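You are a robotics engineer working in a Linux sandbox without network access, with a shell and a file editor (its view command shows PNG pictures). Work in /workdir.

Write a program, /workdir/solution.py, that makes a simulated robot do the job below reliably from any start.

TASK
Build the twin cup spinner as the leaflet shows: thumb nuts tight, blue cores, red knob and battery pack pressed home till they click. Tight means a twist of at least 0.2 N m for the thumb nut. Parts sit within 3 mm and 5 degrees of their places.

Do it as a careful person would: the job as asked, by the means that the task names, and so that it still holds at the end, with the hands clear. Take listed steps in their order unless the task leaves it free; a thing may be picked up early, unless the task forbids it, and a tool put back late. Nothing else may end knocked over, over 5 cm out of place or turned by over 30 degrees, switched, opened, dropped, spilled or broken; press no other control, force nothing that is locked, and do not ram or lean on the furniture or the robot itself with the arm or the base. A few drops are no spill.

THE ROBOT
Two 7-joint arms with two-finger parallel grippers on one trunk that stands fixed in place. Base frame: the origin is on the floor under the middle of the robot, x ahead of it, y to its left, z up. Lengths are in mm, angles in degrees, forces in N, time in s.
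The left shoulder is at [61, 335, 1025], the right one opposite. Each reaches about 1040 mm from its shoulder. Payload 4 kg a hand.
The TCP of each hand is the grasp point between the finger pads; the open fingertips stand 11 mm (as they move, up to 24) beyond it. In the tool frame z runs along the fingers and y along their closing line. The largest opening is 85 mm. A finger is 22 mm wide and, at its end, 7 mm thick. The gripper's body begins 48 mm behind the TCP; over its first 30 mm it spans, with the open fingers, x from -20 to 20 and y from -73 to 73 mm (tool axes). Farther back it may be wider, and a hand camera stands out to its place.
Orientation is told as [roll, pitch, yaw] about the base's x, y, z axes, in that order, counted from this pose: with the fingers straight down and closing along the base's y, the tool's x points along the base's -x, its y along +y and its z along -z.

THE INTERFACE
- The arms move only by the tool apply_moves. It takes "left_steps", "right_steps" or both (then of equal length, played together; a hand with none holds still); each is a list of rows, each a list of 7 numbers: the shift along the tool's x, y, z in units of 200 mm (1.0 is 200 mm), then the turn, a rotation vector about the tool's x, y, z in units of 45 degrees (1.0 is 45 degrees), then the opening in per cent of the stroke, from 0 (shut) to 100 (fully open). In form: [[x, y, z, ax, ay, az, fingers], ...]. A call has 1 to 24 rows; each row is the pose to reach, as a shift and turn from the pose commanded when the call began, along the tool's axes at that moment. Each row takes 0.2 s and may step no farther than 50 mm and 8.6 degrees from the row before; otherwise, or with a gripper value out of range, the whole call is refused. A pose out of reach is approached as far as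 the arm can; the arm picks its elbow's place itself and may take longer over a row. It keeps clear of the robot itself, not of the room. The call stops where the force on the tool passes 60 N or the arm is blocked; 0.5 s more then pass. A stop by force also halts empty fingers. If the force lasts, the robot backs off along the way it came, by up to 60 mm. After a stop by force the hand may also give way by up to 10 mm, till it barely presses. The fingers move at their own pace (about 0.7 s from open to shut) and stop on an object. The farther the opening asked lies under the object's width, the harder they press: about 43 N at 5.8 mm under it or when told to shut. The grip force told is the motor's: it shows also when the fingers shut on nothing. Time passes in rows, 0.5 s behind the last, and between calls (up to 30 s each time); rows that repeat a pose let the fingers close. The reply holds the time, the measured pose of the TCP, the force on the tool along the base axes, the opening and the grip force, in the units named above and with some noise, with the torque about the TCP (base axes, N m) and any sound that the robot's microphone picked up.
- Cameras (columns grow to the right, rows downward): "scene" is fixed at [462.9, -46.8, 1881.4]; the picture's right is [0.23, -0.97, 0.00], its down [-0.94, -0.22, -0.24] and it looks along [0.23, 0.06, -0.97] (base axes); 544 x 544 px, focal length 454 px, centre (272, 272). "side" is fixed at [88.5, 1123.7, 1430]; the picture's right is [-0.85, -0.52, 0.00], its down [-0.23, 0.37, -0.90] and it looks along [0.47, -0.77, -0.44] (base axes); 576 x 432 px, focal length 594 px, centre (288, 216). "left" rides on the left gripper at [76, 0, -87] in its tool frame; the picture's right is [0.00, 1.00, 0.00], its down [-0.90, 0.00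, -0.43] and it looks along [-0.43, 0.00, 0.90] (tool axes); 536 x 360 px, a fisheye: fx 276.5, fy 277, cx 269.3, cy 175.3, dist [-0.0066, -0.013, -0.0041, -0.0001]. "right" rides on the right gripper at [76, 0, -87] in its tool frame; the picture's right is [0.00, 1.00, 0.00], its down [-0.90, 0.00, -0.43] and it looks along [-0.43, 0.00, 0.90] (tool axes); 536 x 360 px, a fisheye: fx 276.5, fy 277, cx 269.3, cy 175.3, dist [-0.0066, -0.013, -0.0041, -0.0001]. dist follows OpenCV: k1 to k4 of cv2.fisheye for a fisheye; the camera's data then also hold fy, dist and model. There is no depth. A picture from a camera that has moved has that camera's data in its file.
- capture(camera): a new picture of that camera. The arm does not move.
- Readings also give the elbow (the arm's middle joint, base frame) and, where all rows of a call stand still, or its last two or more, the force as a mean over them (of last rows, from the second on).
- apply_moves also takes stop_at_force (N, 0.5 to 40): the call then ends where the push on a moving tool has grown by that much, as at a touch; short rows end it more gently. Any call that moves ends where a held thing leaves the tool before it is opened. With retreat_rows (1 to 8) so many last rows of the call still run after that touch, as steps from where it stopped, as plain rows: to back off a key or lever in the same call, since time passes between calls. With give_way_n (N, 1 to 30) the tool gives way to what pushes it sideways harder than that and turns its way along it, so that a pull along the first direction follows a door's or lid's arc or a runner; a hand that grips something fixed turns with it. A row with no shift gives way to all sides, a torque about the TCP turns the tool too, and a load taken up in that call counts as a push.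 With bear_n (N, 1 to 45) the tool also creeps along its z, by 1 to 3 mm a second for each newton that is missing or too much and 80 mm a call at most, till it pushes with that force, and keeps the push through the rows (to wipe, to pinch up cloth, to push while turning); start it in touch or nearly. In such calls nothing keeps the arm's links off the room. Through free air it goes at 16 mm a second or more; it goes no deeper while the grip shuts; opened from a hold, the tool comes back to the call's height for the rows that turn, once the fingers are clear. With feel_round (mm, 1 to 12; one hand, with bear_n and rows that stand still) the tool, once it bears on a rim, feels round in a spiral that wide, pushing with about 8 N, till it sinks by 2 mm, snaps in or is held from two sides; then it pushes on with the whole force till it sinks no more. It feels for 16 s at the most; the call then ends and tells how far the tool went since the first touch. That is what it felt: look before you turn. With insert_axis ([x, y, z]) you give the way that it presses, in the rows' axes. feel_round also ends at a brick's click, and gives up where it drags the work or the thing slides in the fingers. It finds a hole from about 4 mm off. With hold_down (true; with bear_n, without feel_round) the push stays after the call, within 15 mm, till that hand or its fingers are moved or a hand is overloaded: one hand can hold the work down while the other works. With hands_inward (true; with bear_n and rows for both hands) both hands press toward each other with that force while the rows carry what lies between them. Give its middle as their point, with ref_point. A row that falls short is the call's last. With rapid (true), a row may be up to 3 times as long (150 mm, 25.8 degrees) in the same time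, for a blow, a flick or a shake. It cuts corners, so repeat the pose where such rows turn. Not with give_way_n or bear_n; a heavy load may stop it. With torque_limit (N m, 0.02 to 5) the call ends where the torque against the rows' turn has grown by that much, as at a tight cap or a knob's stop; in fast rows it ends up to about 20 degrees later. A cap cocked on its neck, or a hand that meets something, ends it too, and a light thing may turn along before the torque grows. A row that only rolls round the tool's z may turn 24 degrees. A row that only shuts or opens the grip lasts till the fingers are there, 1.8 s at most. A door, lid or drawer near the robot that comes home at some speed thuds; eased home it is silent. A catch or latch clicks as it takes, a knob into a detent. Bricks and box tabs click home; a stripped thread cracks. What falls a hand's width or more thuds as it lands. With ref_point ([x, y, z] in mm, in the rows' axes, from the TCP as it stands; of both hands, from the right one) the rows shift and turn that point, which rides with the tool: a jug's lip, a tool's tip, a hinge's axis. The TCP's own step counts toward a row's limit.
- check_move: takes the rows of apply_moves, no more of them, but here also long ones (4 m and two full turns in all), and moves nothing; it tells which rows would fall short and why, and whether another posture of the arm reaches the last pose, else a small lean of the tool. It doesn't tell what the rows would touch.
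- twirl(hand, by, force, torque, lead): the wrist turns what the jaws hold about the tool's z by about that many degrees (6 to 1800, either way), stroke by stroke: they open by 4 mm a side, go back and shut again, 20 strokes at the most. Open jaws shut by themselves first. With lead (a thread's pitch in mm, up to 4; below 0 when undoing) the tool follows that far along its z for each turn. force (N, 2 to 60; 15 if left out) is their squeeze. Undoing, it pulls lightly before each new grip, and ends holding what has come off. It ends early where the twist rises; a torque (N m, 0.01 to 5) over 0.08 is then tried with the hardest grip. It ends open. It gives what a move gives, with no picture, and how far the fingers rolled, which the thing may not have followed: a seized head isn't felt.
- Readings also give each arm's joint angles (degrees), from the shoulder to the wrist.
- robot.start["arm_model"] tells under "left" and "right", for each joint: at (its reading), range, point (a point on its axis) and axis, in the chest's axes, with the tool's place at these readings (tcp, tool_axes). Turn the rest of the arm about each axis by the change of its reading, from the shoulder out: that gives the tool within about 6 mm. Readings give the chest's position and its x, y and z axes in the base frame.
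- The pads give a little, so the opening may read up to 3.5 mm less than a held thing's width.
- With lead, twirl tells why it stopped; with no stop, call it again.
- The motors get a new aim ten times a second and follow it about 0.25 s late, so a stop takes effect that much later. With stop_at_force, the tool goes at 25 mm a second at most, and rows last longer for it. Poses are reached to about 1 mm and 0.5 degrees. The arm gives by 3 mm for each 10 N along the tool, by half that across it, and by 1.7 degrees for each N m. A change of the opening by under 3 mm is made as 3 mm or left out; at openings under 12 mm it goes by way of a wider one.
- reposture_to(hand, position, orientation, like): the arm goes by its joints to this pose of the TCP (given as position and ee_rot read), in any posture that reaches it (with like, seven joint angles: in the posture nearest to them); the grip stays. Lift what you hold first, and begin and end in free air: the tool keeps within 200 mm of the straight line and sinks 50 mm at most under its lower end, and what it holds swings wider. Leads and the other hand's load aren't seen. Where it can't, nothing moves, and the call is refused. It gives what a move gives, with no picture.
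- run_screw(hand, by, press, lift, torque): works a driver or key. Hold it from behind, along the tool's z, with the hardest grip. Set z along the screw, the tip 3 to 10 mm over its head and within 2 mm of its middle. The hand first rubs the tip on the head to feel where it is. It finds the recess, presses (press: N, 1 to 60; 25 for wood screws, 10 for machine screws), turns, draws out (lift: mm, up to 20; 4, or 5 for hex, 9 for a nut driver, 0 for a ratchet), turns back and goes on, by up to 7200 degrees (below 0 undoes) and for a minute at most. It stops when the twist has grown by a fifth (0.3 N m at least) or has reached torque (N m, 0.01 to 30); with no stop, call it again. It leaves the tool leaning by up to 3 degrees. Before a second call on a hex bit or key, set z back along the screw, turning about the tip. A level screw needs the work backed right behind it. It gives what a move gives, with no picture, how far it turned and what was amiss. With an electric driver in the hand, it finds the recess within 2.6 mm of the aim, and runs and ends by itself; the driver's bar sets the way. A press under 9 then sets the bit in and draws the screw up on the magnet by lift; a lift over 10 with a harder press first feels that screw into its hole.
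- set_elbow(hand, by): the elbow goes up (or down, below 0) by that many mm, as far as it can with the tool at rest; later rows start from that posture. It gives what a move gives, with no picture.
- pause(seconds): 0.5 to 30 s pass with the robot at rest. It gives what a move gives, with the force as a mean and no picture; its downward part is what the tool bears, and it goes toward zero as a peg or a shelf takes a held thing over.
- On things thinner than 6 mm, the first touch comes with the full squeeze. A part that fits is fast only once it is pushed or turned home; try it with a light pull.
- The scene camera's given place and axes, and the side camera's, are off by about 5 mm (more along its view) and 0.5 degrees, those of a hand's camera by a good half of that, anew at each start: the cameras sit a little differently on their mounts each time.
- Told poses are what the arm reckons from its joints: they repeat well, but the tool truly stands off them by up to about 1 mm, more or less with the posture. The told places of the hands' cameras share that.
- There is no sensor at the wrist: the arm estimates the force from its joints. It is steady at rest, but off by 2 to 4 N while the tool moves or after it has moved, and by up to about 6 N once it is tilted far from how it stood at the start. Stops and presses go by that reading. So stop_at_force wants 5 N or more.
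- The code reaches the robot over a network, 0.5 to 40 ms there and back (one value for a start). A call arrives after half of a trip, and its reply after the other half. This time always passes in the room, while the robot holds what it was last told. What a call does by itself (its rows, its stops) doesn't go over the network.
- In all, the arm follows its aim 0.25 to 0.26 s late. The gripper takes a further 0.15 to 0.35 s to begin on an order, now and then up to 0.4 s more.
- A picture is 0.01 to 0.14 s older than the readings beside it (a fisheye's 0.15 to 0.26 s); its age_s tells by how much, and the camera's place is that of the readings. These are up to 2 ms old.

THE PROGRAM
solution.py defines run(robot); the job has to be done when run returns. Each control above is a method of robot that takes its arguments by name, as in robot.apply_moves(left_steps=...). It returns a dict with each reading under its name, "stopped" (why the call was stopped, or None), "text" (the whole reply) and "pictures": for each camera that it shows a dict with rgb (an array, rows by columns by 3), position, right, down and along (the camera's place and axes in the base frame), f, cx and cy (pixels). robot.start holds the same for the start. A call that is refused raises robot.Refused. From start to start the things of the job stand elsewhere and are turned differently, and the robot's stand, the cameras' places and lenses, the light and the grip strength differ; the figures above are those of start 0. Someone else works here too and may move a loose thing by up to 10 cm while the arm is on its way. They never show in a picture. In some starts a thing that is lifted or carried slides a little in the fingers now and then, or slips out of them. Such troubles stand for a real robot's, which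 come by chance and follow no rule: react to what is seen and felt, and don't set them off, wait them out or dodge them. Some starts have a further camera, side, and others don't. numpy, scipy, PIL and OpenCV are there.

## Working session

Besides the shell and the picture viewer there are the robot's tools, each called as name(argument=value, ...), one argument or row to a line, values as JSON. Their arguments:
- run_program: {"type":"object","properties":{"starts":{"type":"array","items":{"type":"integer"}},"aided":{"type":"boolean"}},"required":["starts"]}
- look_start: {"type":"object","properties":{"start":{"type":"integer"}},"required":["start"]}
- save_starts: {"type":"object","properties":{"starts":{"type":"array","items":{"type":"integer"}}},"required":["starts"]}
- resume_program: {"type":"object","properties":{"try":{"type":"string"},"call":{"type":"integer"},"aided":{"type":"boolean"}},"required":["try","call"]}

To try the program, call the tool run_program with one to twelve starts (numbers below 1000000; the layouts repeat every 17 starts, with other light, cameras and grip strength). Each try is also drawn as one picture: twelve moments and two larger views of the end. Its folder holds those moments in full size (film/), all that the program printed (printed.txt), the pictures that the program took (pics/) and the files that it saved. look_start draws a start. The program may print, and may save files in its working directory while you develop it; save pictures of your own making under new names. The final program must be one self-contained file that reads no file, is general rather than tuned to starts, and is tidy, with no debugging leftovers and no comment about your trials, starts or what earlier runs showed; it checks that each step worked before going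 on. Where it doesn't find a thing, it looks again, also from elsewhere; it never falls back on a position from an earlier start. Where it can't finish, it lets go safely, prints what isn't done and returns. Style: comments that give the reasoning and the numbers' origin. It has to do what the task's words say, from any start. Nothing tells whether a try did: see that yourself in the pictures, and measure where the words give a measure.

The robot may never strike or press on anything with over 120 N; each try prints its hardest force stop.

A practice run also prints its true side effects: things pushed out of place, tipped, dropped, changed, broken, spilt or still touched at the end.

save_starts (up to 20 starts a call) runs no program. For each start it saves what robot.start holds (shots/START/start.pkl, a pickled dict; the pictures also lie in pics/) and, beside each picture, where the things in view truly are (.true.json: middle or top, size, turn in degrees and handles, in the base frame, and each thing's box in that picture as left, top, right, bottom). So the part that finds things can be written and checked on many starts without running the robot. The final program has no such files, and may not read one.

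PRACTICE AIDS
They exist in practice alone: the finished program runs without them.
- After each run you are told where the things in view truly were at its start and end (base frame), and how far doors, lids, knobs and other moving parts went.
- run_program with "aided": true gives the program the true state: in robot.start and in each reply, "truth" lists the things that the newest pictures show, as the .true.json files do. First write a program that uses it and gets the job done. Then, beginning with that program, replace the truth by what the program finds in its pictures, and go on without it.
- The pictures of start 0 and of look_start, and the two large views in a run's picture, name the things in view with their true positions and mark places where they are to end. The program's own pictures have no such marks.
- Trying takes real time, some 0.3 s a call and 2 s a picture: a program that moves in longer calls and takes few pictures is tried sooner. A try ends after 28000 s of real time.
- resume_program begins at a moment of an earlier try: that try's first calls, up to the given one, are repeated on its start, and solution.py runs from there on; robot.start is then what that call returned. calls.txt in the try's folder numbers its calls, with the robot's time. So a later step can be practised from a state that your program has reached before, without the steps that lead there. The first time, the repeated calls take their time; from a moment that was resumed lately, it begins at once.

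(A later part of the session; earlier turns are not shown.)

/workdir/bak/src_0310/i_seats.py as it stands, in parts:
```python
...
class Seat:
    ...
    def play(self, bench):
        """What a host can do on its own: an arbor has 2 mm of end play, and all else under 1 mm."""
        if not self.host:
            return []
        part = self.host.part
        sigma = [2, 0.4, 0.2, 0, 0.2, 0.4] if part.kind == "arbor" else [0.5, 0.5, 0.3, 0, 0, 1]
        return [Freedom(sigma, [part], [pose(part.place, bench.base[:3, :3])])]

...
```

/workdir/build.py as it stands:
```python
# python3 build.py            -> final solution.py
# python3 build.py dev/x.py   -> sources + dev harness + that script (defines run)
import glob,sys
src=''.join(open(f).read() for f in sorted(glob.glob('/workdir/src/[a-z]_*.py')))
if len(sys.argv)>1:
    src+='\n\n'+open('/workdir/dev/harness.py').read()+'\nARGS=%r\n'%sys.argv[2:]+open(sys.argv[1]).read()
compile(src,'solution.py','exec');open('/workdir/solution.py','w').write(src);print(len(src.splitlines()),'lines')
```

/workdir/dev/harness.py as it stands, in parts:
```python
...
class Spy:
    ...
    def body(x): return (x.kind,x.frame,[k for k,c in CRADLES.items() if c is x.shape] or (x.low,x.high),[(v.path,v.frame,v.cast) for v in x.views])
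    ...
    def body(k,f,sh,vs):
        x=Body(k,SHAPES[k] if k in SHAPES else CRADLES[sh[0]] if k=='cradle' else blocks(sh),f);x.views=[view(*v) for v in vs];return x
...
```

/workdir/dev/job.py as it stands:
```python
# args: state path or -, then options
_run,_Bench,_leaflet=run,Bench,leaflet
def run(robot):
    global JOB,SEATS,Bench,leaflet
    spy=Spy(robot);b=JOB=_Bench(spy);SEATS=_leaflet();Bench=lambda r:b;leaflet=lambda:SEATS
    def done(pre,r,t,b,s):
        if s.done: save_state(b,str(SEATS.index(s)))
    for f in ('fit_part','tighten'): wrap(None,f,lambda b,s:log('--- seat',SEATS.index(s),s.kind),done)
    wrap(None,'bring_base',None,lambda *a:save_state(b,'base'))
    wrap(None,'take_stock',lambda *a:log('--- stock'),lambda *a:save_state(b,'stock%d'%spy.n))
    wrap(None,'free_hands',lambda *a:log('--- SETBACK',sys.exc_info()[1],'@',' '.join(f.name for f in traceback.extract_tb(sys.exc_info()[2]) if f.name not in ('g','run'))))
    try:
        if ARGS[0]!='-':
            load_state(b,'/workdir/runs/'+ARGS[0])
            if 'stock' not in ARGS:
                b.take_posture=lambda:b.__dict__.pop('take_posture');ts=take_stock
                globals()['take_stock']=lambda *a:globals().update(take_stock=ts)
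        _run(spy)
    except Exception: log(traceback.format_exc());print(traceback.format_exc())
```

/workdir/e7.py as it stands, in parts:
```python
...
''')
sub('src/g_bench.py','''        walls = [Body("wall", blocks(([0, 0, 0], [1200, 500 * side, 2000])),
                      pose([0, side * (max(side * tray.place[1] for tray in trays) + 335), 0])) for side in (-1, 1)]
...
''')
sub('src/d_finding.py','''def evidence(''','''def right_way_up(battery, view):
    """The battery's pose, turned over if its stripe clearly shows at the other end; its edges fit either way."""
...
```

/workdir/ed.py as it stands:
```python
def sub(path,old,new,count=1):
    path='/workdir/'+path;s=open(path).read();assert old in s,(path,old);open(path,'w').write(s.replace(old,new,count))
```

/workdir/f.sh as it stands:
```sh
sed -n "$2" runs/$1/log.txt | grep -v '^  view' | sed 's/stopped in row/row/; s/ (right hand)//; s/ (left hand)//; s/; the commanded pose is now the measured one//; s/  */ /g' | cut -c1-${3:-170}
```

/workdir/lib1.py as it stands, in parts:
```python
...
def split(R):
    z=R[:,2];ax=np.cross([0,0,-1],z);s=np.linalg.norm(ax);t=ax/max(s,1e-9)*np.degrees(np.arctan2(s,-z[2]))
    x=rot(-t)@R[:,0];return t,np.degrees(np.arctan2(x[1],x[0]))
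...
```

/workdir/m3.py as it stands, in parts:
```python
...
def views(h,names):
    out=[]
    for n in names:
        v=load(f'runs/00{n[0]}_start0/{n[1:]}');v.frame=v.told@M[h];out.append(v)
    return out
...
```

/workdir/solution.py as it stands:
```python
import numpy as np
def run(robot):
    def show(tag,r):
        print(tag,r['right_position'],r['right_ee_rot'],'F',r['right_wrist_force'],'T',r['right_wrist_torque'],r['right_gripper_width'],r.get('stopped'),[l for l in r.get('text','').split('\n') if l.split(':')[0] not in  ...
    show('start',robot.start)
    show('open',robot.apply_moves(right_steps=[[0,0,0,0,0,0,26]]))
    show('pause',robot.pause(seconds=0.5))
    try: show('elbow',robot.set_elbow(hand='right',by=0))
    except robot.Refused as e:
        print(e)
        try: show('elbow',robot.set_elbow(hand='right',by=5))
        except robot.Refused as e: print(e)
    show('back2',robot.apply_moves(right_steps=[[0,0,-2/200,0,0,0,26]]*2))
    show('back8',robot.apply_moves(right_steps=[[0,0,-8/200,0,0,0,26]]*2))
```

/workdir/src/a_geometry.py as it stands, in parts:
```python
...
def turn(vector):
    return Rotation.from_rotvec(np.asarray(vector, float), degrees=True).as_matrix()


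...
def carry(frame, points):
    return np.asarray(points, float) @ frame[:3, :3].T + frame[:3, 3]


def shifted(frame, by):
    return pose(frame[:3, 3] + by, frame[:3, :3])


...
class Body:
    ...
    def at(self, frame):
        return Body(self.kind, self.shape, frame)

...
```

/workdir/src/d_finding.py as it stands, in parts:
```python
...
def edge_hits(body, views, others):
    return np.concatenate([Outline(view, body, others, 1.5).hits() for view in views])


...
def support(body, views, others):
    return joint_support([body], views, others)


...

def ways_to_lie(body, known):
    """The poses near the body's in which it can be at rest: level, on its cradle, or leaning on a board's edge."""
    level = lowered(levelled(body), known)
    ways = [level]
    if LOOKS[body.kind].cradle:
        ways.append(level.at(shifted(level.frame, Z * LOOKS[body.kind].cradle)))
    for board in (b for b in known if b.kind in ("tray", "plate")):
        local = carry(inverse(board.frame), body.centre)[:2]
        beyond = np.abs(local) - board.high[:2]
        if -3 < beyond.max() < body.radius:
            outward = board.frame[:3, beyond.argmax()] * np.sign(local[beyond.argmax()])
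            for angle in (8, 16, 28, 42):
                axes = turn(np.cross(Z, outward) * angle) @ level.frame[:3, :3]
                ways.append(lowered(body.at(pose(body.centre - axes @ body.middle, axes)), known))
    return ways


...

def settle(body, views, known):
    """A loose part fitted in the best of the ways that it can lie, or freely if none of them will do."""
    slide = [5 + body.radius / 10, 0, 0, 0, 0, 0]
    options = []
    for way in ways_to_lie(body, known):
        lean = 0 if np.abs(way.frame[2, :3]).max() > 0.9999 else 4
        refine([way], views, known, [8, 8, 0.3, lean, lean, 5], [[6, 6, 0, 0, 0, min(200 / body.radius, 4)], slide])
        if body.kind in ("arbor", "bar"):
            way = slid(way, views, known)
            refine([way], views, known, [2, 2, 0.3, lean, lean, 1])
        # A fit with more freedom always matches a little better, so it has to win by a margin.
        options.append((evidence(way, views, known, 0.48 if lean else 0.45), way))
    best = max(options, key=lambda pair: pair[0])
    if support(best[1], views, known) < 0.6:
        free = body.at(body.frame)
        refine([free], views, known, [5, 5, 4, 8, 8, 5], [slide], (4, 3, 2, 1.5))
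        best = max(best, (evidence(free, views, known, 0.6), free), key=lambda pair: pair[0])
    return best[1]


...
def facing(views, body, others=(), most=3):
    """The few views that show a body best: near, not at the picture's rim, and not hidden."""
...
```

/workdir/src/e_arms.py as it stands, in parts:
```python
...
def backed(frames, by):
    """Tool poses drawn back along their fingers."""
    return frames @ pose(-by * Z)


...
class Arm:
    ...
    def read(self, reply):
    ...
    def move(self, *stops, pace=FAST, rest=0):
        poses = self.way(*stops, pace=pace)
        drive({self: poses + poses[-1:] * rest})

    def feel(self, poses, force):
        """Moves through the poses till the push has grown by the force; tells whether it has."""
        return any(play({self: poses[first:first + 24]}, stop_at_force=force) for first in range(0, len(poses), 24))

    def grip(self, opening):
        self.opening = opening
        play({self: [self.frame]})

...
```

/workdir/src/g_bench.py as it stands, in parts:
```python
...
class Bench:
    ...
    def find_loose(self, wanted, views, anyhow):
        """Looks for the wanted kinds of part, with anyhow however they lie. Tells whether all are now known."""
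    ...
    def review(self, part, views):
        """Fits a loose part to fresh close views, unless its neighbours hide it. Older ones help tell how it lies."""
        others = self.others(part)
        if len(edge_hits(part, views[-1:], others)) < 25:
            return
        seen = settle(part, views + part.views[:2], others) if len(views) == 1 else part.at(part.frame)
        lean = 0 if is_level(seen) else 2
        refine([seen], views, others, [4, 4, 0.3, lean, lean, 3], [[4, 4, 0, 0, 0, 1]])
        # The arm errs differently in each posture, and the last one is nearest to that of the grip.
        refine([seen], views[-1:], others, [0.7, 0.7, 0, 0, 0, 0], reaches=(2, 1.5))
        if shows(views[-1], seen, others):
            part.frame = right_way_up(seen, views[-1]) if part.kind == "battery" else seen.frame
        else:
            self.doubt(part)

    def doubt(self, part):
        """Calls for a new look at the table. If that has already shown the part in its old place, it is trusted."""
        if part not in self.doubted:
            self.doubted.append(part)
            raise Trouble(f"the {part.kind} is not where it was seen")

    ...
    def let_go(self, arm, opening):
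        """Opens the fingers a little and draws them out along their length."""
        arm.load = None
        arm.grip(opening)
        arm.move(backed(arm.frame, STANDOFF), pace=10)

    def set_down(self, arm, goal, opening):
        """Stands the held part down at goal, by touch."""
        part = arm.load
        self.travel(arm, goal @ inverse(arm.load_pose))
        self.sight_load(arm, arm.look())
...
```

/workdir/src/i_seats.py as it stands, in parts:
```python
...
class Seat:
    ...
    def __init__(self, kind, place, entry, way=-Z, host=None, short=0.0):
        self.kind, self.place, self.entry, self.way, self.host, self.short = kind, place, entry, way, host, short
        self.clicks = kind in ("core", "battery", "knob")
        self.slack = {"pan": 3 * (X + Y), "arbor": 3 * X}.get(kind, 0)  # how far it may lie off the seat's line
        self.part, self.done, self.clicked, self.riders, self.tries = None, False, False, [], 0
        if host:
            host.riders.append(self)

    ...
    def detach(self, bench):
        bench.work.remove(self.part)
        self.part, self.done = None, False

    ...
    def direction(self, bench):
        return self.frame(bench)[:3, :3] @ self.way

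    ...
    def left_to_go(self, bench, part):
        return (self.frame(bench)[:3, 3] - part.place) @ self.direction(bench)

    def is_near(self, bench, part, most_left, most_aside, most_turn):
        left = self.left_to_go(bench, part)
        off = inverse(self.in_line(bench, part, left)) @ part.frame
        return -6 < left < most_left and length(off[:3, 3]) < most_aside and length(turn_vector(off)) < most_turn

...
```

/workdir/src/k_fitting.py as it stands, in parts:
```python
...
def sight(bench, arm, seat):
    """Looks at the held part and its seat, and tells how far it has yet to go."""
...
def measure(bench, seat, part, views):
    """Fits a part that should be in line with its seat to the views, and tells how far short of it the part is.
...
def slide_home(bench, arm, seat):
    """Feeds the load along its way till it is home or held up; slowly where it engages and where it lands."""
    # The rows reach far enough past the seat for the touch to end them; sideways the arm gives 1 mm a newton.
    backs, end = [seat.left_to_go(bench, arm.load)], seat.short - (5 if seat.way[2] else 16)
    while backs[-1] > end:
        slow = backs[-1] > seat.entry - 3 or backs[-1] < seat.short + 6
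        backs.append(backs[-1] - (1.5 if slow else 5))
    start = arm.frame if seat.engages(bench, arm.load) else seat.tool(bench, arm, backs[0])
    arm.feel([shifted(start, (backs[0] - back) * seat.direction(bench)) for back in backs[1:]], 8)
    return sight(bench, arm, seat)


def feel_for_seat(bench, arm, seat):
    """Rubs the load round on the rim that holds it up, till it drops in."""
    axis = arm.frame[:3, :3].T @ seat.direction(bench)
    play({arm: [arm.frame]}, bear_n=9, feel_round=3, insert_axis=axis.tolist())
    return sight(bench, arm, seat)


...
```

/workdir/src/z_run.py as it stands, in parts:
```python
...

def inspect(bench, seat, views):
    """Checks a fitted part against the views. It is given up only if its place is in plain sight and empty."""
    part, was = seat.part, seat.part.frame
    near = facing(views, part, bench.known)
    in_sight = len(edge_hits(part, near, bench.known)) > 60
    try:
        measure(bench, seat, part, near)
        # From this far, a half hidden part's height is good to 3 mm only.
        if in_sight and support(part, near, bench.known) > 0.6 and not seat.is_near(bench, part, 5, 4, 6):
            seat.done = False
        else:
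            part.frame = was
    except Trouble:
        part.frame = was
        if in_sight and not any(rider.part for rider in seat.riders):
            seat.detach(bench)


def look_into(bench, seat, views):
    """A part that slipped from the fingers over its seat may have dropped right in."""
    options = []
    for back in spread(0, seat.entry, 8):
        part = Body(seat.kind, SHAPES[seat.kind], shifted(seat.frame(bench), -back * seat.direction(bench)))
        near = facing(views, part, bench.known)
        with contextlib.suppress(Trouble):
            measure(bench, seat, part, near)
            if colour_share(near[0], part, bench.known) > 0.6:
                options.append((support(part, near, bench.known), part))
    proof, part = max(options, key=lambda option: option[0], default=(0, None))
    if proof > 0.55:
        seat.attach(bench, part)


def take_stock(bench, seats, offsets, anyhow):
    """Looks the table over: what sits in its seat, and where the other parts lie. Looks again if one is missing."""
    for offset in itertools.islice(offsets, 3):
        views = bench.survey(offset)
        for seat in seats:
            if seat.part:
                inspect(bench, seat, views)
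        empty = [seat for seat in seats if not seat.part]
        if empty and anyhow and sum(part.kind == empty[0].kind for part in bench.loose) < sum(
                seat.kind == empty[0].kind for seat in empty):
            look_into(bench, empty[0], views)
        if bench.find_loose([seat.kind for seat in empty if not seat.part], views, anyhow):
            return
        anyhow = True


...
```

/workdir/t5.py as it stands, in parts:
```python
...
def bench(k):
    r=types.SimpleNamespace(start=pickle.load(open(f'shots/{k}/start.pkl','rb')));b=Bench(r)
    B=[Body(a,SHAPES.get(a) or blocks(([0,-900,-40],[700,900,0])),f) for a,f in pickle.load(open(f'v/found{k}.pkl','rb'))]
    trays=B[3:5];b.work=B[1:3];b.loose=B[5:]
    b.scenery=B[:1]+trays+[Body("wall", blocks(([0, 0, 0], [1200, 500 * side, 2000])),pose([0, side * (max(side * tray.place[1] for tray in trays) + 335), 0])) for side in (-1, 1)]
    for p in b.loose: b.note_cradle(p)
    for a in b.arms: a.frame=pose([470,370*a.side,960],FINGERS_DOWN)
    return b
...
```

```bash
cd /workdir && cp -r src bak/src_041 && cat > /tmp/e.py <<'E'
from ed import sub
# leaning only where it can be
sub('src/d_finding.py','def ways_to_lie(body, known):','def ways_to_lie(body, known, may_lean):')
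sub('src/d_finding.py','''    for board in (b for b in known if b.kind in ("tray", "plate")):
        local = carry(inverse(board.frame), body.centre)[:2]''','''    for board in (b for b in known if may_lean and b.kind in ("tray", "plate")):
        local = carry(inverse(board.frame), body.centre)[:2]''')
sub('src/d_finding.py','def settle(body, views, known):','def settle(body, views, known, may_lean=True):')
sub('src/d_finding.py','for way in ways_to_lie(body, known):','for way in ways_to_lie(body, known, may_lean):')
sub('src/g_bench.py','''        seen = settle(part, views + part.views[:2], others) if len(views) == 1 else part.at(part.frame)
''','''        # A part without older views was set down flat by the robot, and one view can't tell a lean from a turn.
        seen = settle(part, views + part.views[:2], others, bool(part.views)) if len(views) == 1 else part.at(part.frame)
''')
sub('src/g_bench.py','''        arm.load = None
        arm.grip(opening)
        arm.move(backed(arm.frame, STANDOFF), pace=10)
''','''        arm.load = None
        arm.grip(opening)
        # An arm that has pushed is aimed past where it stands, and jumps there when it next moves. So the first step
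        # is short, and the rest sets out from back on the line, lest a finger drag the part out again.
        clear, out = backed(arm.frame, 5), backed(arm.frame, STANDOFF)
        play({arm: [clear] * 2})
        arm.move(clear, out, pace=10)
''')
sub('src/k_fitting.py','''    arm.feel([shifted(start, (backs[0] - back) * seat.direction(bench)) for back in backs[1:]], 8)
    return sight(bench, arm, seat)
''','''    arm.feel([shifted(start, (backs[0] - back) * seat.direction(bench)) for back in backs[1:]], 8)
    # A touch at the seat's very depth counts for more than a slip of a few millimetres that one picture suggests.
    felt, seen = seat.left_to_go(bench, arm.load), sight(bench, arm, seat)
    return felt if abs(felt - seat.short) < 1.3 and seat.is_near(bench, arm.load, felt + 4, 3, 3) else seen
''')
sub('src/k_fitting.py','''            feel_for_seat(bench, arm, seat)
            left = slide_home(bench, arm, seat)
''','''            left = feel_for_seat(bench, arm, seat)
            # The rubbing may have swung the part in the fingers; then it has to be lined up again.
            if left > seat.short + 1 and seat.is_near(bench, arm.load, seat.entry + 5, 6, 7):
                left = slide_home(bench, arm, seat)
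''')
sub('src/i_seats.py','''        self.part, self.done, self.clicked, self.riders, self.tries = None, False, False, [], 0
''','''        self.part, self.riders, self.tries = None, [], 0
        self.done = self.clicked = self.in_doubt = False
''')
s=open('src/z_run.py').read()
a=s.index('def inspect(');b=s.index('def look_into(')
s=s[:a]+'''def inspect(bench, seat, views):
    """Checks a fitted part against the views; only a place that is in plain sight can be found amiss or empty.

    A part that was home has the benefit of the doubt till a second survey, from other places, agrees.
    """
    part, was = seat.part, seat.part.frame
    near = facing(views, part, bench.known)
    in_sight, gone = len(edge_hits(part, near, bench.known)) > 60, False
    try:
        measure(bench, seat, part, near)
        # From this far, a half hidden part's height is good to 3 mm only.
        amiss = in_sight and support(part, near, bench.known) > 0.6 and not seat.is_near(bench, part, 5, 4, 6)
    except Trouble:
        amiss = gone = in_sight and not any(rider.part for rider in seat.riders)
    seat.in_doubt = amiss and seat.done and not seat.in_doubt
    if seat.in_doubt or not amiss:
        part.frame = was
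    elif gone:
        seat.detach(bench)
    else:
        seat.done = False


'''+s[b:]
open('src/z_run.py','w').write(s)
sub('src/z_run.py','''        if bench.find_loose([seat.kind for seat in empty if not seat.part], views, anyhow):
            return
        anyhow = True
''','''        if not bench.find_loose([seat.kind for seat in empty if not seat.part], views, anyhow):
            anyhow = True
        elif not any(seat.in_doubt for seat in seats):
            return
''')
sub('src/z_run.py','Looks again if one is missing."""','Looks again in case of doubt."""')
E
PYTHONPATH=.:$PYTHONPATH python3 /tmp/e.py && awk 'length>120{print FILENAME": "FNR}' src/*.py; grep -n "in_doubt" src/*.py
```

```text
src/g_bench.py: 150
src/i_seats.py:20:        self.done = self.clicked = self.in_doubt = False
src/z_run.py:24:    seat.in_doubt = amiss and seat.done and not seat.in_doubt
src/z_run.py:25:    if seat.in_doubt or not amiss:
src/z_run.py:61:        elif not any(seat.in_doubt for seat in seats):
```

```bash
cd /workdir && cat > /tmp/e.py <<'E'
from ed import sub
sub('src/g_bench.py','''        # A part without older views was set down flat by the robot, and one view can't tell a lean from a turn.
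        seen = settle(part, views + part.views[:2], others, bool(part.views)) if len(views) == 1 else part.at(part.frame)
''','''        # A part without older views was set down flat by the robot, and one view can't tell a lean from a turn.
        may_lean = bool(part.views)
        seen = settle(part, views + part.views[:2], others, may_lean) if len(views) == 1 else part.at(part.frame)
''')
E
PYTHONPATH=.:$PYTHONPATH python3 /tmp/e.py && awk 'length>120{print FILENAME": "FNR}' src/*.py; cat src/h_base.py; sed -n 1,40p src/a_geometry.py; python3 -m pyflakes --version 2>&1 | head -1
```

```text
# ---------------------------------------------------------------- drawing the base within reach

def surroundings(bench):
    return np.vstack([body.skin for body in bench.scenery + bench.loose if body.kind not in ("table", "wall")])


def home_of_base(bench):
    """Where both arms can stand upright over the work: at the table's edge, its motor end toward the right tray."""
    x, points = bench.scenery[0].place[0] + 102, surroundings(bench)
    spots = [pose([x, y, TABLE_TOP + PLATE_THICKNESS], yaw=-90) for y in spread(-160, 200, 3)]
    return max(spots, key=lambda spot: bench.work[0].at(spot).gap(points, 20) - 0.05 * abs(spot[1, 3] - 15))


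def base_path(bench, goal):
    """Poses from the base's place to goal. It slides, on a curve if need be, and is lifted only over obstacles."""
    start, points = bench.base, surroundings(bench)
    shift, yaw = goal[:3, 3] - start[:3, 3], wrapped(bearing(goal[:3, 0]) - bearing(start[:3, 0]))
    shares = spread(0, 1, 1 / (3 + max(length(shift) / 8, abs(yaw) / 3)))
    shares = (shares + (1 - np.cos(np.pi * shares)) / 2) / 2
    least, options = min(3, *(bench.work[0].at(end).gap(points) - 0.5 for end in (start, goal))), []
    for lift, bow in itertools.product((0, 13, 28, 45), (0, 15, -15, 30, -30, 50, -50)):
        path = [pose(start[:3, 3] + shift * t + Y * bow * np.sin(np.pi * t) + Z * lift,
                     yaw=bearing(start[:3, 0]) + yaw * t) for t in shares]
        heights = spread(-lift, 0, 3)[:-1]
        path = [shifted(path[0], z * Z) for z in heights] + path + [shifted(path[-1], z * Z) for z in heights[::-1]]
        options.append((min(bench.work[0].at(frame).gap(points, 4) for frame in path), path))
        if options[-1][0] >= least:
            break
    return max(options, key=lambda option: option[0])[1]


def plan_base_grips(bench, path):
    """A grip for each hand, on two studs across the base or on their nuts, that lasts along the path."""
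    samples = np.array(path[::4] + path[-1:])
    room, options = Room(bench.known), {}
    for arm, x, y in itertools.product(bench.arms, BLOCK_X, (-STUD_Y, STUD_Y)):
        foot = carry(bench.base, [x, y, BAR_TOP])
        nuts = [body for body in bench.work if body.kind == "nut" and length(foot - body.place) < 9]
        frames, widths, costs = grips("nut" if nuts else "stud")
        frames = pose([x, y, BAR_TOP if nuts else 0]) @ frames
        keep = frames[:, 2, 2] < -0.7
        frames, costs = frames[keep], costs[keep] + arm.effort(samples[:, None] @ frames[keep]).max(0)
        for end in (path[0], path[-1]):
            costs += 0.2 * arm.effort(pose(70 * Z) @ end @ frames, 7)
        clear = Room([body for body in room.bodies if body not in nuts and body.kind != "base"])
        options[arm, x, y] = list(itertools.islice(
            ((costs[n], frames[n], widths[0]) for n in np.argsort(costs)[:150:3]
             if np.isfinite(costs[n]) and clear.around(bench.base @ frames[n], widths[0] + 20) > 1.5), 14))
    pairs = [(left[0] + right[0], left, right)
             for x, y in itertools.product(BLOCK_X, (-STUD_Y, STUD_Y))
             for left in options[bench.left, x, y] for right in options[bench.right, sum(BLOCK_X) - x, -y]]
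    for _, (_, left, left_width), (_, right, right_width) in sorted(pairs, key=lambda pair: pair[0]):
        apart = backed(samples @ left, HAND)[:, 1, 3] - backed(samples @ right, HAND)[:, 1, 3]
        hands = [Body("hand", hand_shape(45, True), frame) for frame in (left, right)]
        if apart.min() > 130 and hands[0].gap(hands[1].skin, 40) > 35:
            return {bench.left: (left, left_width), bench.right: (right, right_width)}
    return None


def base_astray(bench):
    """How far the base is off its home; up to 1 it is as good as there."""
    off = inverse(home_of_base(bench)) @ bench.base
    return max(abs(off[0, 3]) / 12, abs(off[1, 3]) / 7, abs(bearing(off[:3, 0])) / 4)


def bring_base(bench):
    """Slides the base to its home with both hands, in more than one go if the wrists can't follow all the way."""
    for _ in range(5):
        if base_astray(bench) < 1:
            return
        home = home_of_base(bench)
        whole = base_path(bench, home)
        for share in (1, 0.7, 0.45, 0.25):
            stop = whole[int(share * (len(whole) - 1))]
            path = whole if share == 1 else base_path(bench, shifted(stop, Z * (home[2, 3] - stop[2, 3])))
            holds = plan_base_grips(bench, path)
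            if holds:
                break
        else:
            raise Trouble("the hands can't get hold of the base")
        for arm, (grip, width) in holds.items():
            arm.opening = WIDEST
            bench.travel(arm, backed(bench.base @ grip, STANDOFF), beside=arm is bench.right)
            bench.sight_work(arm.look())
            arm.opening = width + 20
            arm.move(backed(bench.base @ grip, STANDOFF), pace=BRISK)
            bench.close_in(arm, bench.base @ grip)
        for arm in holds:
            arm.opening = 0
        drive({arm: [arm.frame] for arm in holds})
        if any(abs(arm.width + 1 - width) > 3.5 for arm, (_, width) in holds.items()):
            raise Trouble("a hand missed the base")
        drive({arm: [frame @ inverse(path[0]) @ arm.frame for frame in path] for arm in holds})
        bench.set_base(path[-1] @ inverse(path[0]) @ bench.base)
        for arm, (_, width) in holds.items():
            arm.opening = width + 20
        drive({arm: [arm.frame] for arm in holds})
        drive({arm: arm.way(backed(arm.frame, STANDOFF), pace=10) for arm in holds})
        for arm in holds:
            bench.rise(arm)
            arm.opening = WIDEST
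        bench.travel(bench.left, pose(home[:3, 3] + [-30, 0, 165], LOOKING_DOWN))
        bench.sight_work(bench.left.look())
    raise Trouble("the base won't come to its place")
"""Builds the twin cup spinner in the leaflet's order.

The hands' cameras survey the table, and models of the parts are fitted to the edges in their pictures. The base is
slid to where both arms reach it. Each part is then taken, lined up with its seat by sight, fed in by touch, and
checked: by sight, by its click, or by the twist that it takes. After a setback the hands are emptied, the table is
surveyed anew, and the work goes on from what that shows.
"""

import contextlib
import functools
import itertools

import cv2
import numpy as np
from numpy.linalg import inv as inverse
from scipy.spatial import cKDTree
from scipy.spatial.transform import Rotation

X, Y, Z = np.eye(3)


class Trouble(Exception):
    """A step did not go as it should."""


# ---------------------------------------------------------------- geometry
# Millimetres and degrees throughout; a pose is a 4 x 4 matrix.

def turn(vector):
    return Rotation.from_rotvec(np.asarray(vector, float), degrees=True).as_matrix()


def turn_vector(matrix):
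    return Rotation.from_matrix(matrix[:3, :3]).as_rotvec(degrees=True)


def pose(place=(0, 0, 0), axes=None, yaw=0.0):
    out = np.eye(4)
    out[:3, :3] = turn(Z * yaw) if axes is None else axes
    out[:3, 3] = place
python3.13: No module named pyflakes
```

```bash
cd /workdir && python3 build.py dev/job.py -
```

```text
2585 lines
```

run_program(
  starts=[33,34,35],
)

```text
start 33: the program ran to its end; ended at 1503 s after 818 calls; force stops 0; side effects: none; picture: runs/045_start33/film.png
truly, at the start (base frame, mm): spinner base middle [745.0, 83.0, 790.0], turned -91.0 degrees; pink drip pan middle [632.0, 486.0, 757.0], turned -93.0 degrees; bearing block middle [751.0, -126.0, 778.0], turned -92.0 degrees; clamp bar middle [748.0, -226.0, 762.0], turned -92.0 degrees; white arbor middle [783.0, 413.0, 771.0], turned -118.0 degrees; yellow gear middle [616.0, -129.0, 796.0], turned 91.0 degrees; pink drip pan middle [625.0, 356.0, 757.0], turned -93.0 degrees; bearing block middle [749.0, -176.0, 778.0], turned -92.0 degrees; clamp bar middle [746.0, -273.0, 762.0], turned -92.0 degrees; white arbor middle [838.0, 410.0, 771.0], turned -115.0 degrees; yellow gear middle [614.0, -194.0, 796.0], turned 91.0 degrees; spinner motor middle [595.0, -340.0, 791.0], turned 129.0 degrees; gear guard middle [747.0, -331.0, 801.0], turned -92.0 degrees; blue cup core middle [711.0, 477.0, 792.0], turned -4.0 degrees; blue cup core middle [705.0, 357.0, 792.0], turned 176.0 degrees; thumb nut middle [537.0, 530.0, 751.0], turned -90.0 degrees
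truly, at the end (base frame, mm): spinner base middle [601.0, 84.0, 790.0], turned -91.0 degrees; pink drip pan middle [558.0, 188.0, 765.0], turned -91.0 degrees; bearing block middle [600.0, 40.0, 786.0], turned -91.0 degrees; clamp bar middle [601.0, 120.0, 820.0], turned -91.0 degrees; white arbor middle [556.0, 108.0, 808.0], turned -1.0 degrees; yellow gear middle [644.0, 9.0, 807.0], turned -3.0 degrees; pink drip pan middle [648.0, 188.0, 765.0], turned -91.0 degrees; bearing block middle [601.0, 120.0, 786.0], turned -91.0 degrees; clamp bar middle [600.0, 40.0, 820.0], turned -91.0 degrees; white arbor middle [646.0, 106.0, 808.0], turned -1.0 degrees; yellow gear middle [554.0, 10.0, 807.0], turned 178.0 degrees; spinner motor middle [599.0, -15.0, 799.0], turned -90.0 degrees; gear guard middle [600.0, 9.0, 809.0], turned -91.0 degrees; blue cup core middle [559.0, 209.0, 808.0], turned 178.0 degrees; blue cup core middle [648.0, 208.0, 808.0], turned 178.0 degrees; thumb nut middle [524.0, 41.0, 831.0], turned 57.0 degrees
Setback: the nut is not where it was seen
Setback: the base is not where it was seen
The spinner is built.

start 34: the program ran to its end; ended at 1492 s after 781 calls; force stops 0; side effects: none; picture: runs/045_start34/film.png
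truly, at the start (base frame, mm): spinner base middle [718.0, 40.0, 790.0], turned -89.0 degrees; pink drip pan middle [645.0, 444.0, 757.0], turned -92.0 degrees; bearing block middle [752.0, -177.0, 778.0], turned -90.0 degrees; clamp bar middle [752.0, -277.0, 762.0], turned -90.0 degrees; white arbor middle [798.0, 374.0, 771.0], turned -111.0 degrees; yellow gear middle [617.0, -184.0, 796.0], turned 92.0 degrees; pink drip pan middle [641.0, 314.0, 757.0], turned -92.0 degrees; bearing block middle [752.0, -227.0, 778.0], turned -90.0 degrees; clamp bar middle [752.0, -324.0, 762.0], turned -90.0 degrees; white arbor middle [853.0, 372.0, 771.0], turned -111.0 degrees; yellow gear middle [617.0, -249.0, 796.0], turned 92.0 degrees; spinner motor middle [617.0, -361.0, 791.0], turned -90.0 degrees; gear guard middle [754.0, -382.0, 801.0], turned -90.0 degrees; blue cup core middle [725.0, 437.0, 792.0], turned 114.0 degrees; blue cup core middle [721.0, 317.0, 792.0], turned 112.0 degrees; thumb nut middle [581.0, 471.0, 755.0], turned -92.0 degrees
truly, at the end (base frame, mm): spinner base middle [601.0, 26.0, 790.0], turned -90.0 degrees; pink drip pan middle [558.0, 132.0, 765.0], turned -90.0 degrees; bearing block middle [601.0, 61.0, 786.0], turned -90.0 degrees; clamp bar middle [602.0, 62.0, 820.0], turned -90.0 degrees; white arbor middle [556.0, 49.0, 808.0], turned -1.0 degrees; yellow gear middle [645.0, -49.0, 807.0], turned -2.0 degrees; pink drip pan middle [648.0, 129.0, 765.0], turned -90.0 degrees; bearing block middle [600.0, -19.0, 786.0], turned -90.0 degrees; clamp bar middle [601.0, -18.0, 820.0], turned -91.0 degrees; white arbor middle [646.0, 49.0, 808.0], turned -1.0 degrees; yellow gear middle [555.0, -48.0, 807.0], turned -1.0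 degrees; spinner motor middle [601.0, -73.0, 799.0], turned -90.0 degrees; gear guard middle [600.0, -49.0, 809.0], turned -90.0 degrees; blue cup core middle [558.0, 151.0, 808.0], turned 1.0 degrees; blue cup core middle [648.0, 150.0, 808.0], turned 177.0 degrees; thumb nut middle [678.0, 61.0, 831.0], turned -156.0 degrees
Setback: the nut is not where it was seen
The spinner is built.

start 35: the program ran to its end; ended at 1426 s after 764 calls; force stops 0; side effects: none; picture: runs/045_start35/film.png
truly, at the start (base frame, mm): spinner base middle [722.0, -71.0, 790.0], turned 5.0 degrees; pink drip pan middle [633.0, 355.0, 757.0], turned -85.0 degrees; bearing block middle [762.0, -236.0, 778.0], turned -89.0 degrees; clamp bar middle [763.0, -336.0, 762.0], turned -89.0 degrees; white arbor middle [793.0, 302.0, 771.0], turned -112.0 degrees; yellow gear middle [627.0, -245.0, 796.0], turned 94.0 degrees; pink drip pan middle [644.0, 225.0, 757.0], turned -85.0 degrees; bearing block middle [762.0, -286.0, 778.0], turned -89.0 degrees; clamp bar middle [763.0, -383.0, 762.0], turned -89.0 degrees; white arbor middle [848.0, 307.0, 771.0], turned -109.0 degrees; yellow gear middle [627.0, -309.0, 796.0], turned 93.0 degrees; spinner motor middle [557.0, -462.0, 791.0], turned 60.0 degrees; gear guard middle [766.0, -441.0, 801.0], turned -89.0 degrees; blue cup core middle [713.0, 356.0, 792.0], turned 170.0 degrees; blue cup core middle [723.0, 237.0, 792.0], turned 169.0 degrees; thumb nut middle [583.0, 246.0, 755.0], turned -82.0 degrees
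truly, at the end (base frame, mm): spinner base middle [598.0, -28.0, 790.0], turned -90.0 degrees; pink drip pan middle [554.0, 76.0, 765.0], turned -90.0 degrees; bearing block middle [599.0, 7.0, 786.0], turned -90.0 degrees; clamp bar middle [598.0, 7.0, 820.0], turned -90.0 degrees; white arbor middle [553.0, -6.0, 808.0], turned 0.0 degrees; yellow gear middle [644.0, -103.0, 807.0], turned -177.0 degrees; pink drip pan middle [644.0, 76.0, 765.0], turned -90.0 degrees; bearing block middle [599.0, -73.0, 786.0], turned -90.0 degrees; clamp bar middle [599.0, -73.0, 820.0], turned -90.0 degrees; white arbor middle [643.0, -6.0, 808.0], turned 1.0 degrees; yellow gear middle [553.0, -104.0, 807.0], turned -180.0 degrees; spinner motor middle [599.0, -127.0, 799.0], turned -91.0 degrees; gear guard middle [598.0, -104.0, 809.0], turned -90.0 degrees; blue cup core middle [553.0, 96.0, 808.0], turned 179.0 degrees; blue cup core middle [642.0, 96.0, 808.0], turned 2.0 degrees; thumb nut middle [522.0, 7.0, 831.0], turned -137.0 degrees
Setback: the bar is not seen in its place
The spinner is built.
```

```bash
cd /workdir; cat > chk.py <<'E'
# chk.py: reads a "truly, at the end" line from stdin, prints offsets from the nominal places in the base's axes
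import sys,re,numpy as np
NOM={'pink drip pan':[(-103.9,s*45,765) for s in(1,-1)],'bearing block':[(-35,0,786),(45,0,786)],'clamp bar':[(-35,0,820),(45,0,820)],
'white arbor':[(-22.8,s*45,808) for s in(1,-1)],'yellow gear':[(74.8,s*45,808) for s in(1,-1)],'spinner motor':[(99.8,0,799)],'gear guard':[(75.4,0,809)],
'blue cup core':[(-124.8,s*45,808) for s in(1,-1)],'thumb nut':[(x,s*76,831) for x in(-35,45) for s in(1,-1)]}
for line in sys.stdin:
    it=re.findall(r'(?:: |; )([a-z ]+) middle \[([^\]]+)\], turned (\S+)',line)
    if not it: continue
    b=np.array(eval(it[0][1]));a=np.radians(float(it[0][2]));R=np.array([[np.cos(a),np.sin(a),0],[-np.sin(a),np.cos(a),0],[0,0,1]]);out=[]
    for k,p,t in it[1:]:
        q=R@(np.array(eval(p))-[b[0],b[1],0]);d=min((q-n for n in NOM[k]),key=np.linalg.norm);out.append('%s %.1f'%(k.split()[-1],np.linalg.norm(d))+(str(np.round(d,1)) if np.linalg.norm(d)>2 else ''))
    print(', '.join(out))
E
python3 chk.py <<'E'
e: spinner base middle [601.0, 84.0, 790.0], turned -91.0 degrees; pink drip pan middle [558.0, 188.0, 765.0], turned -91.0 degrees; bearing block middle [600.0, 40.0, 786.0], turned -91.0 degrees; clamp bar middle [601.0, 120.0, 820.0], turned -91.0 degrees; white arbor middle [556.0, 108.0, 808.0], turned -1.0 degrees; yellow gear middle [644.0, 9.0, 807.0], turned -3.0 degrees; pink drip pan middle [648.0, 188.0, 765.0], turned -91.0 degrees; bearing block middle [601.0, 120.0, 786.0], turned -91.0 degrees; clamp bar middle [600.0, 40.0, 820.0], turned -91.0 degrees; white arbor middle [646.0, 106.0, 808.0], turned -1.0 degrees; yellow gear middle [554.0, 10.0, 807.0], turned 178.0 degrees; spinner motor middle [599.0, -15.0, 799.0], turned -90.0 degrees; gear guard middle [600.0, 9.0, 809.0], turned -91.0 degrees; blue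 cup core middle [559.0, 209.0, 808.0], turned 178.0 degrees; blue cup core middle [648.0, 208.0, 808.0], turned 178.0 degrees; thumb nut middle [524.0, 41.0, 831.0], turned 57.0 degrees
e: spinner base middle [601.0, 26.0, 790.0], turned -90.0 degrees; pink drip pan middle [558.0, 132.0, 765.0], turned -90.0 degrees; bearing block middle [601.0, 61.0, 786.0], turned -90.0 degrees; clamp bar middle [602.0, 62.0, 820.0], turned -90.0 degrees; white arbor middle [556.0, 49.0, 808.0], turned -1.0 degrees; yellow gear middle [645.0, -49.0, 807.0], turned -2.0 degrees; pink drip pan middle [648.0, 129.0, 765.0], turned -90.0 degrees; bearing block middle [600.0, -19.0, 786.0], turned -90.0 degrees; clamp bar middle [601.0, -18.0, 820.0], turned -91.0 degrees; white arbor middle [646.0, 49.0, 808.0], turned -1.0 degrees; yellow gear middle [555.0, -48.0, 807.0], turned -1.0 degrees; spinner motor middle [601.0, -73.0, 799.0], turned -90.0 degrees; gear guard middle [600.0, -49.0, 809.0], turned -90.0 degrees; blue cup core middle [558.0, 151.0, 808.0], turned 1.0 degrees; blue cup core middle [648.0, 150.0, 808.0], turned 177.0 degrees; thumb nut middle [678.0, 61.0, 831.0], turned -156.0 degrees
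e: spinner base middle [598.0, -28.0, 790.0], turned -90.0 degrees; pink drip pan middle [554.0, 76.0, 765.0], turned -90.0 degrees; bearing block middle [599.0, 7.0, 786.0], turned -90.0 degrees; clamp bar middle [598.0, 7.0, 820.0], turned -90.0 degrees; white arbor middle [553.0, -6.0, 808.0], turned 0.0 degrees; yellow gear middle [644.0, -103.0, 807.0], turned -177.0 degrees; pink drip pan middle [644.0, 76.0, 765.0], turned -90.0 degrees; bearing block middle [599.0, -73.0, 786.0], turned -90.0 degrees; clamp bar middle [599.0, -73.0, 820.0], turned -90.0 degrees; white arbor middle [643.0, -6.0, 808.0], turned 1.0 degrees; yellow gear middle [553.0, -104.0, 807.0], turned -180.0 degrees; spinner motor middle [599.0, -127.0, 799.0], turned -91.0 degrees; gear guard middle [598.0, -104.0, 809.0], turned -90.0 degrees; blue cup core middle [553.0, 96.0, 808.0], turned 179.0 degrees; blue cup core middle [642.0, 96.0, 808.0], turned 2.0 degrees; thumb nut middle [522.0, 7.0, 831.0], turned -137.0 degrees
E
for s in 33 34 35; do echo == $s; grep -n -E '^--- SETB|feel_round|REFUSED' runs/045_start$s/log.txt | cut -c1-170; grep -c 'heard: snap' runs/045_start$s/log.txt; done; sh f.sh 045_start34 '85,165p' 150 | grep -v '^plan'
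```

```text
pan 0.7, block 1.0, bar 1.2, arbor 0.6, gear 1.3, pan 0.9, block 1.2, bar 1.0, arbor 0.4, gear 1.2, motor 0.8, guard 0.5, core 1.0, core 0.2, nut 0.7
pan 2.9[-2.1  2.   0. ], block 0.0, bar 1.4, arbor 0.2, gear 1.4, pan 2.2[0.9 2.  0. ], block 1.0, bar 1.0, arbor 0.2, gear 1.6, motor 0.8, guard 1.1, core 2.0[-0.2  2.   0. ], core 2.2[0.8 2.  0. ], nut 1.0
pan 1.0, block 1.0, bar 0.0, arbor 0.8, gear 1.4, pan 1.0, block 1.0, bar 1.0, arbor 0.8, gear 1.6, motor 1.3, guard 0.6, core 0.8, core 1.3, nut 0.0
== 33
525:--- SETBACK the nut is not where it was seen @ build fit_part fetch take review doubt
703:--- SETBACK the base is not where it was seen @ build fit_part insert slide_home sight sight_work
4
== 34
153:  #89 t156 1 l bear_n=9 feel_round=3 558.3 83.7 787.1 | -0.1 -0.1 179.8 F -0.6 0.5 1.7 w 2.8 stopped in row 1 (left hand): it sank and bears again, or is held from tw
200:  #113 t210 1 r bear_n=9 feel_round=3 600.3 60.1 815.3 | -0.5 4.8 179.8 F 3.8 3.8 7.3 w 14.0 
447:--- SETBACK the nut is not where it was seen @ build fit_part fetch take review doubt
1238:  #748 t1429 1 r bear_n=9 feel_round=3 597.1 -47.9 871.6 | 0.7 10.6 -179.8 F 0.2 -3.5 9.0 w 14.0 
4
== 35
416:--- SETBACK the bar is not seen in its place @ build fit_part insert slide_home sight measure
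1120:  #686 t1297 1 r bear_n=9 feel_round=3 598.7 -145.4 826.3 | 0.0 -4.9 89.7 F 0.0 1.5 -0.5 w 42.0 stopped in row 1 (right hand): it sank and bears again, or is held fr
4
--- seat 0 pan
 #52 t108 7 l 639.6 265.1 877.1 | -0.1 0.1 178.2 F -1.9 0.5 0.4 w 85.2 
review pan [641.05 313.66 748.01] y-91.3 t0.0 moved [ 0.34 0.08 -0.13] [-0. 0. 0.46] 0.83/104 0.1s
 #54 t110 6 l 639.9 264.2 814.9 | -0.1 -0.1 178.6 F -1.4 0.5 1.4 w 16.4 
review pan [640.68 314.18 747.94] y-91.8 t0.0 moved [-0.52 -0.38 -0.07] [ 0. -0. -0.44] 0.82/131 0.1s
 #56 t112 6 l stop=10 639.0 265.6 779.6 | -0.1 -0.1 178.1 F -1.6 0.7 1.3 w 16.4 
 #57 t113 1 l 639.0 265.7 779.7 | 0.2 0.3 178.1 F -1.1 0.7 1.2 w 2.8 
 #58 t114 4 l 639.7 265.5 794.2 | 0.3 0.3 178.1 F -1.3 0.8 -0.7 w 2.8 
 #59 t116 5 l 639.8 265.6 899.9 | 0.3 -0.2 178.1 F -1.1 0.9 -1.1 w 2.8 
 #60 t118 6 l 648.1 80.8 898.4 | -0.1 0.2 179.7 F -1.4 0.7 0.1 w 2.8 
 #61 t120 8 l 646.8 81.9 805.8 | -0.1 0.2 179.7 F -0.6 0.2 0.4 w 2.8 
work [601.28 27.15 756.18] y-90.3 t0.0 moved [-0.13 -0.95 1.09] [ 0.03 -0.02 0.04] 0.67/445 0.1s
load pan moved (tool axes) [-0.9 0.56 0.18] [-0.61 -0.05 -0.06] 0.79/92 0.1s
sight pan left 17.69 [ 0.42 -0.35 0. ] [ 0.12 -0.53 0.05]
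 #63 t121 2 l 647.8 82.5 798.3 | -0.5 -0.1 179.7 F -0.6 1.2 0.0 w 2.8 
work [601.95 27.44 756.08] y-90.3 t0.1 moved [-0.29 0.67 -0.1 ] [-0.01 0.04 -0.02] 0.71/427 0.1s
load pan moved (tool axes) [ 0.03 -0.03 0.03] [-0.02 0. 0.02] 0.79/92 0.1s
sight pan left 10.54 [-0.17 -0.2 -0. ] [-0.16 -0.19 0.05]
 #65 t122 2 l 647.7 82.7 793.6 | -0.8 0.2 179.7 F -0.7 0.7 0.4 w 2.8 
 #66 t125 8 l stop=8 648.5 81.1 787.6 | -0.6 0.1 179.7 F 0.4 1.6 0.5 w 2.8 row 8: FORCE; 
work [601.92 26.71 755.94] y-90.2 t0.0 moved [ 0.73 -0.03 -0.13] [-0.02 -0.05 0.09] 0.66/384 0.1s
load pan moved (tool axes) [0.49 0.05 0.19] [ 0.25 -0.19 -0.14] 0.73/46 0.1s
measure pan left -0.03 [0.55 0.82 0. ] [-0.03 0.01 -0.19] 0.75/47
sight pan left -0.03 [0.55 0.82 0. ] [-0.03 0.01 -0.19]
 #68 t126 1 l 648.2 81.3 787.2 | -0.9 -0.2 179.7 F -0.8 0.4 0.0 w 12.8 
 #69 t127 2 l 647.7 81.5 792.8 | -0.9 -0.2 179.7 F -0.6 0.4 0.2 w 12.8 
 #70 t129 6 l 648.6 80.2 821.9 | -0.9 -0.2 179.7 F -0.2 -0.6 -1.2 w 12.8 
 #71 t130 5 l 648.3 80.9 892.1 | -0.9 0.0 179.7 F 0.0 0.5 -0.2 w 85.2 
work [602.27 27.24 755.82] y-90.3 t0.1 moved [-0.53 0.35 -0.12] [ 0.02 -0.08 -0.07] 0.79/783 0.2s
measure pan left 0.04 [ 0.31 0.81 -0. ] [-0.03 0.2 -0.1 ] 0.81/104
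=== STATE 0 call 72 t 130 real 223
--- seat 1 pan
 #73 t134 8 l 644.3 395.6 876.6 | 0.1 -0.3 178.3 F -1.4 0.7 -0.2 w 85.2 
review pan [645.09 443.38 747.78] y-91.7 t0.0 moved [ 0.86 0.13 -0.03] [0. 0. 0.03] 0.83/104 0.1s
 #75 t136 6 l 644.1 394.3 814.5 | 0.1 0.0 178.2 F -0.4 0.6 -0.3 w 17.2 
review pan [644.42 444.18 747.71] y-91.6 t0.0 moved [-0.78 -0.69 -0.06] [-0. -0. 0.13] 0.82/127 0.1s
 #77 t138 6 l stop=10 643.2 394.8 779.1 | 0.1 0.0 178.2 F -1.8 1.3 1.1 w 17.2 
 #78 t139 1 l 643.2 394.8 779.1 | 0.1 0.0 178.2 F -1.9 1.3 1.0 w 2.8 
 #79 t141 4 l 643.0 394.8 794.3 | 0.1 0.0 178.2 F -0.4 0.6 -2.0 w 2.8 
 #80 t142 5 l 642.9 394.6 898.7 | 0.1 0.0 178.3 F -0.1 0.3 -0.4 w 2.8 
 #81 t145 9 l 557.4 82.2 897.5 | 0.1 0.2 179.9 F -0.5 1.8 0.6 w 2.8 
 #82 t147 8 l 557.6 82.8 805.9 | 0.1 0.2 179.9 F -0.9 0.3 -0.2 w 2.8 
work [601.65 27.04 755.81] y-90.3 t0.1 moved [ 0.2 -0.62 -0.01] [-0.01 -0.03 0.03] 0.73/515 0.1s
load pan moved (tool axes) [-0.64 0.55 0.28] [-0.56 -0. -0.03] 0.81/92 0.1s
sight pan left 18.52 [-0.02 -0.09 0. ] [ 0.19 -0.57 0.19]
 #84 t148 2 l 557.8 83.0 797.3 | -0.3 -0.2 179.4 F -1.4 2.3 0.4 w 2.8 
work [601.56 27.11 755.61] y-90.3 t0.1 moved [-0.07 -0.09 -0.2 ] [-0.01 0.02 -0.01] 0.74/479 0.1s
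load pan moved (tool axes) [ 0.05 -0.03 0.06] [-0.07 0.02 0.06] 0.78/92 0.1s
sight pan left 10.36 [-0.42 0.43 -0. ] [-0.19 -0.26 -0.36]
 #86 t149 2 l 557.9 82.5 793.2 | -1.0 -0.1 179.9 F -1.3 1.1 0.2 w 2.8 
 #87 t151 8 l stop=8 557.9 81.5 792.3 | -0.6 0.2 179.4 F -1.7 0.7 0.9 w 2.8 row 6: FORCE; 
work [601.62 26.91 755.81] y-90.3 t0.1 moved [0.2 0.07 0.2 ] [-0.01 -0.02 -0.05] 0.75/448 0.2s
load pan moved (tool axes) [0.07 0.05 0.05] [ 0.08 -0.04 -0.12] 0.79/92 0.2s
sight pan left 5.39 [0.8 0.67 0. ] [ 0.18 0.14 -0.2 ]
 #89 t156 1 l bear_n=9 feel_round=3 558.3 83.7 787.1 | -0.1 -0.1 179.8 F -0.6 0.5 1.7 w 2.8 row 1: it sank and bears again, or is held from two sides
 >> ['the left tool went since the first touch: [0.4, 2.2, -5.0]']
work [601.37 26.94 755.68] y-90.4 t0.1 moved [-0.03 -0.25 -0.13] [-0.04 0. -0.06] 0.75/432 0.1s
load pan moved (tool axes) [ 0.45 -0.14 0.1 ] [ 0.21 -0.06 -0.03] 0.71/46 0.1s
measure pan left -0.26 [-1.1 0.78 0. ] [ 0.04 -0.07 -0.18] 0.75/47
sight pan left -0.26 [-1.1 0.78 0. ] [ 0.04 -0.07 -0.18]
 #91 t157 1 l 558.3 83.6 787.1 | -0.2 -0.1 179.9 F -0.6 0.8 1.2 w 12.8 
 #92 t158 2 l 558.9 83.5 792.4 | -0.2 0.0 179.9 F -0.8 -0.2 -0.6 w 12.8 
 #93 t160 6 l 558.1 83.5 822.2 | -0.1 0.0 179.9 F -0.9 0.9 0.7 w 12.8 
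 #94 t162 5 l 557.9 83.5 891.4 | 0.0 -0.1 179.8 F -0.2 1.7 0.2 w 84.8 
work [601.92 26.83 755.88] y-90.4 t0.0 moved [0.11 0.55 0.2 ] [ 0.05 0.09 -0.02] 0.75/905 0.2s
```

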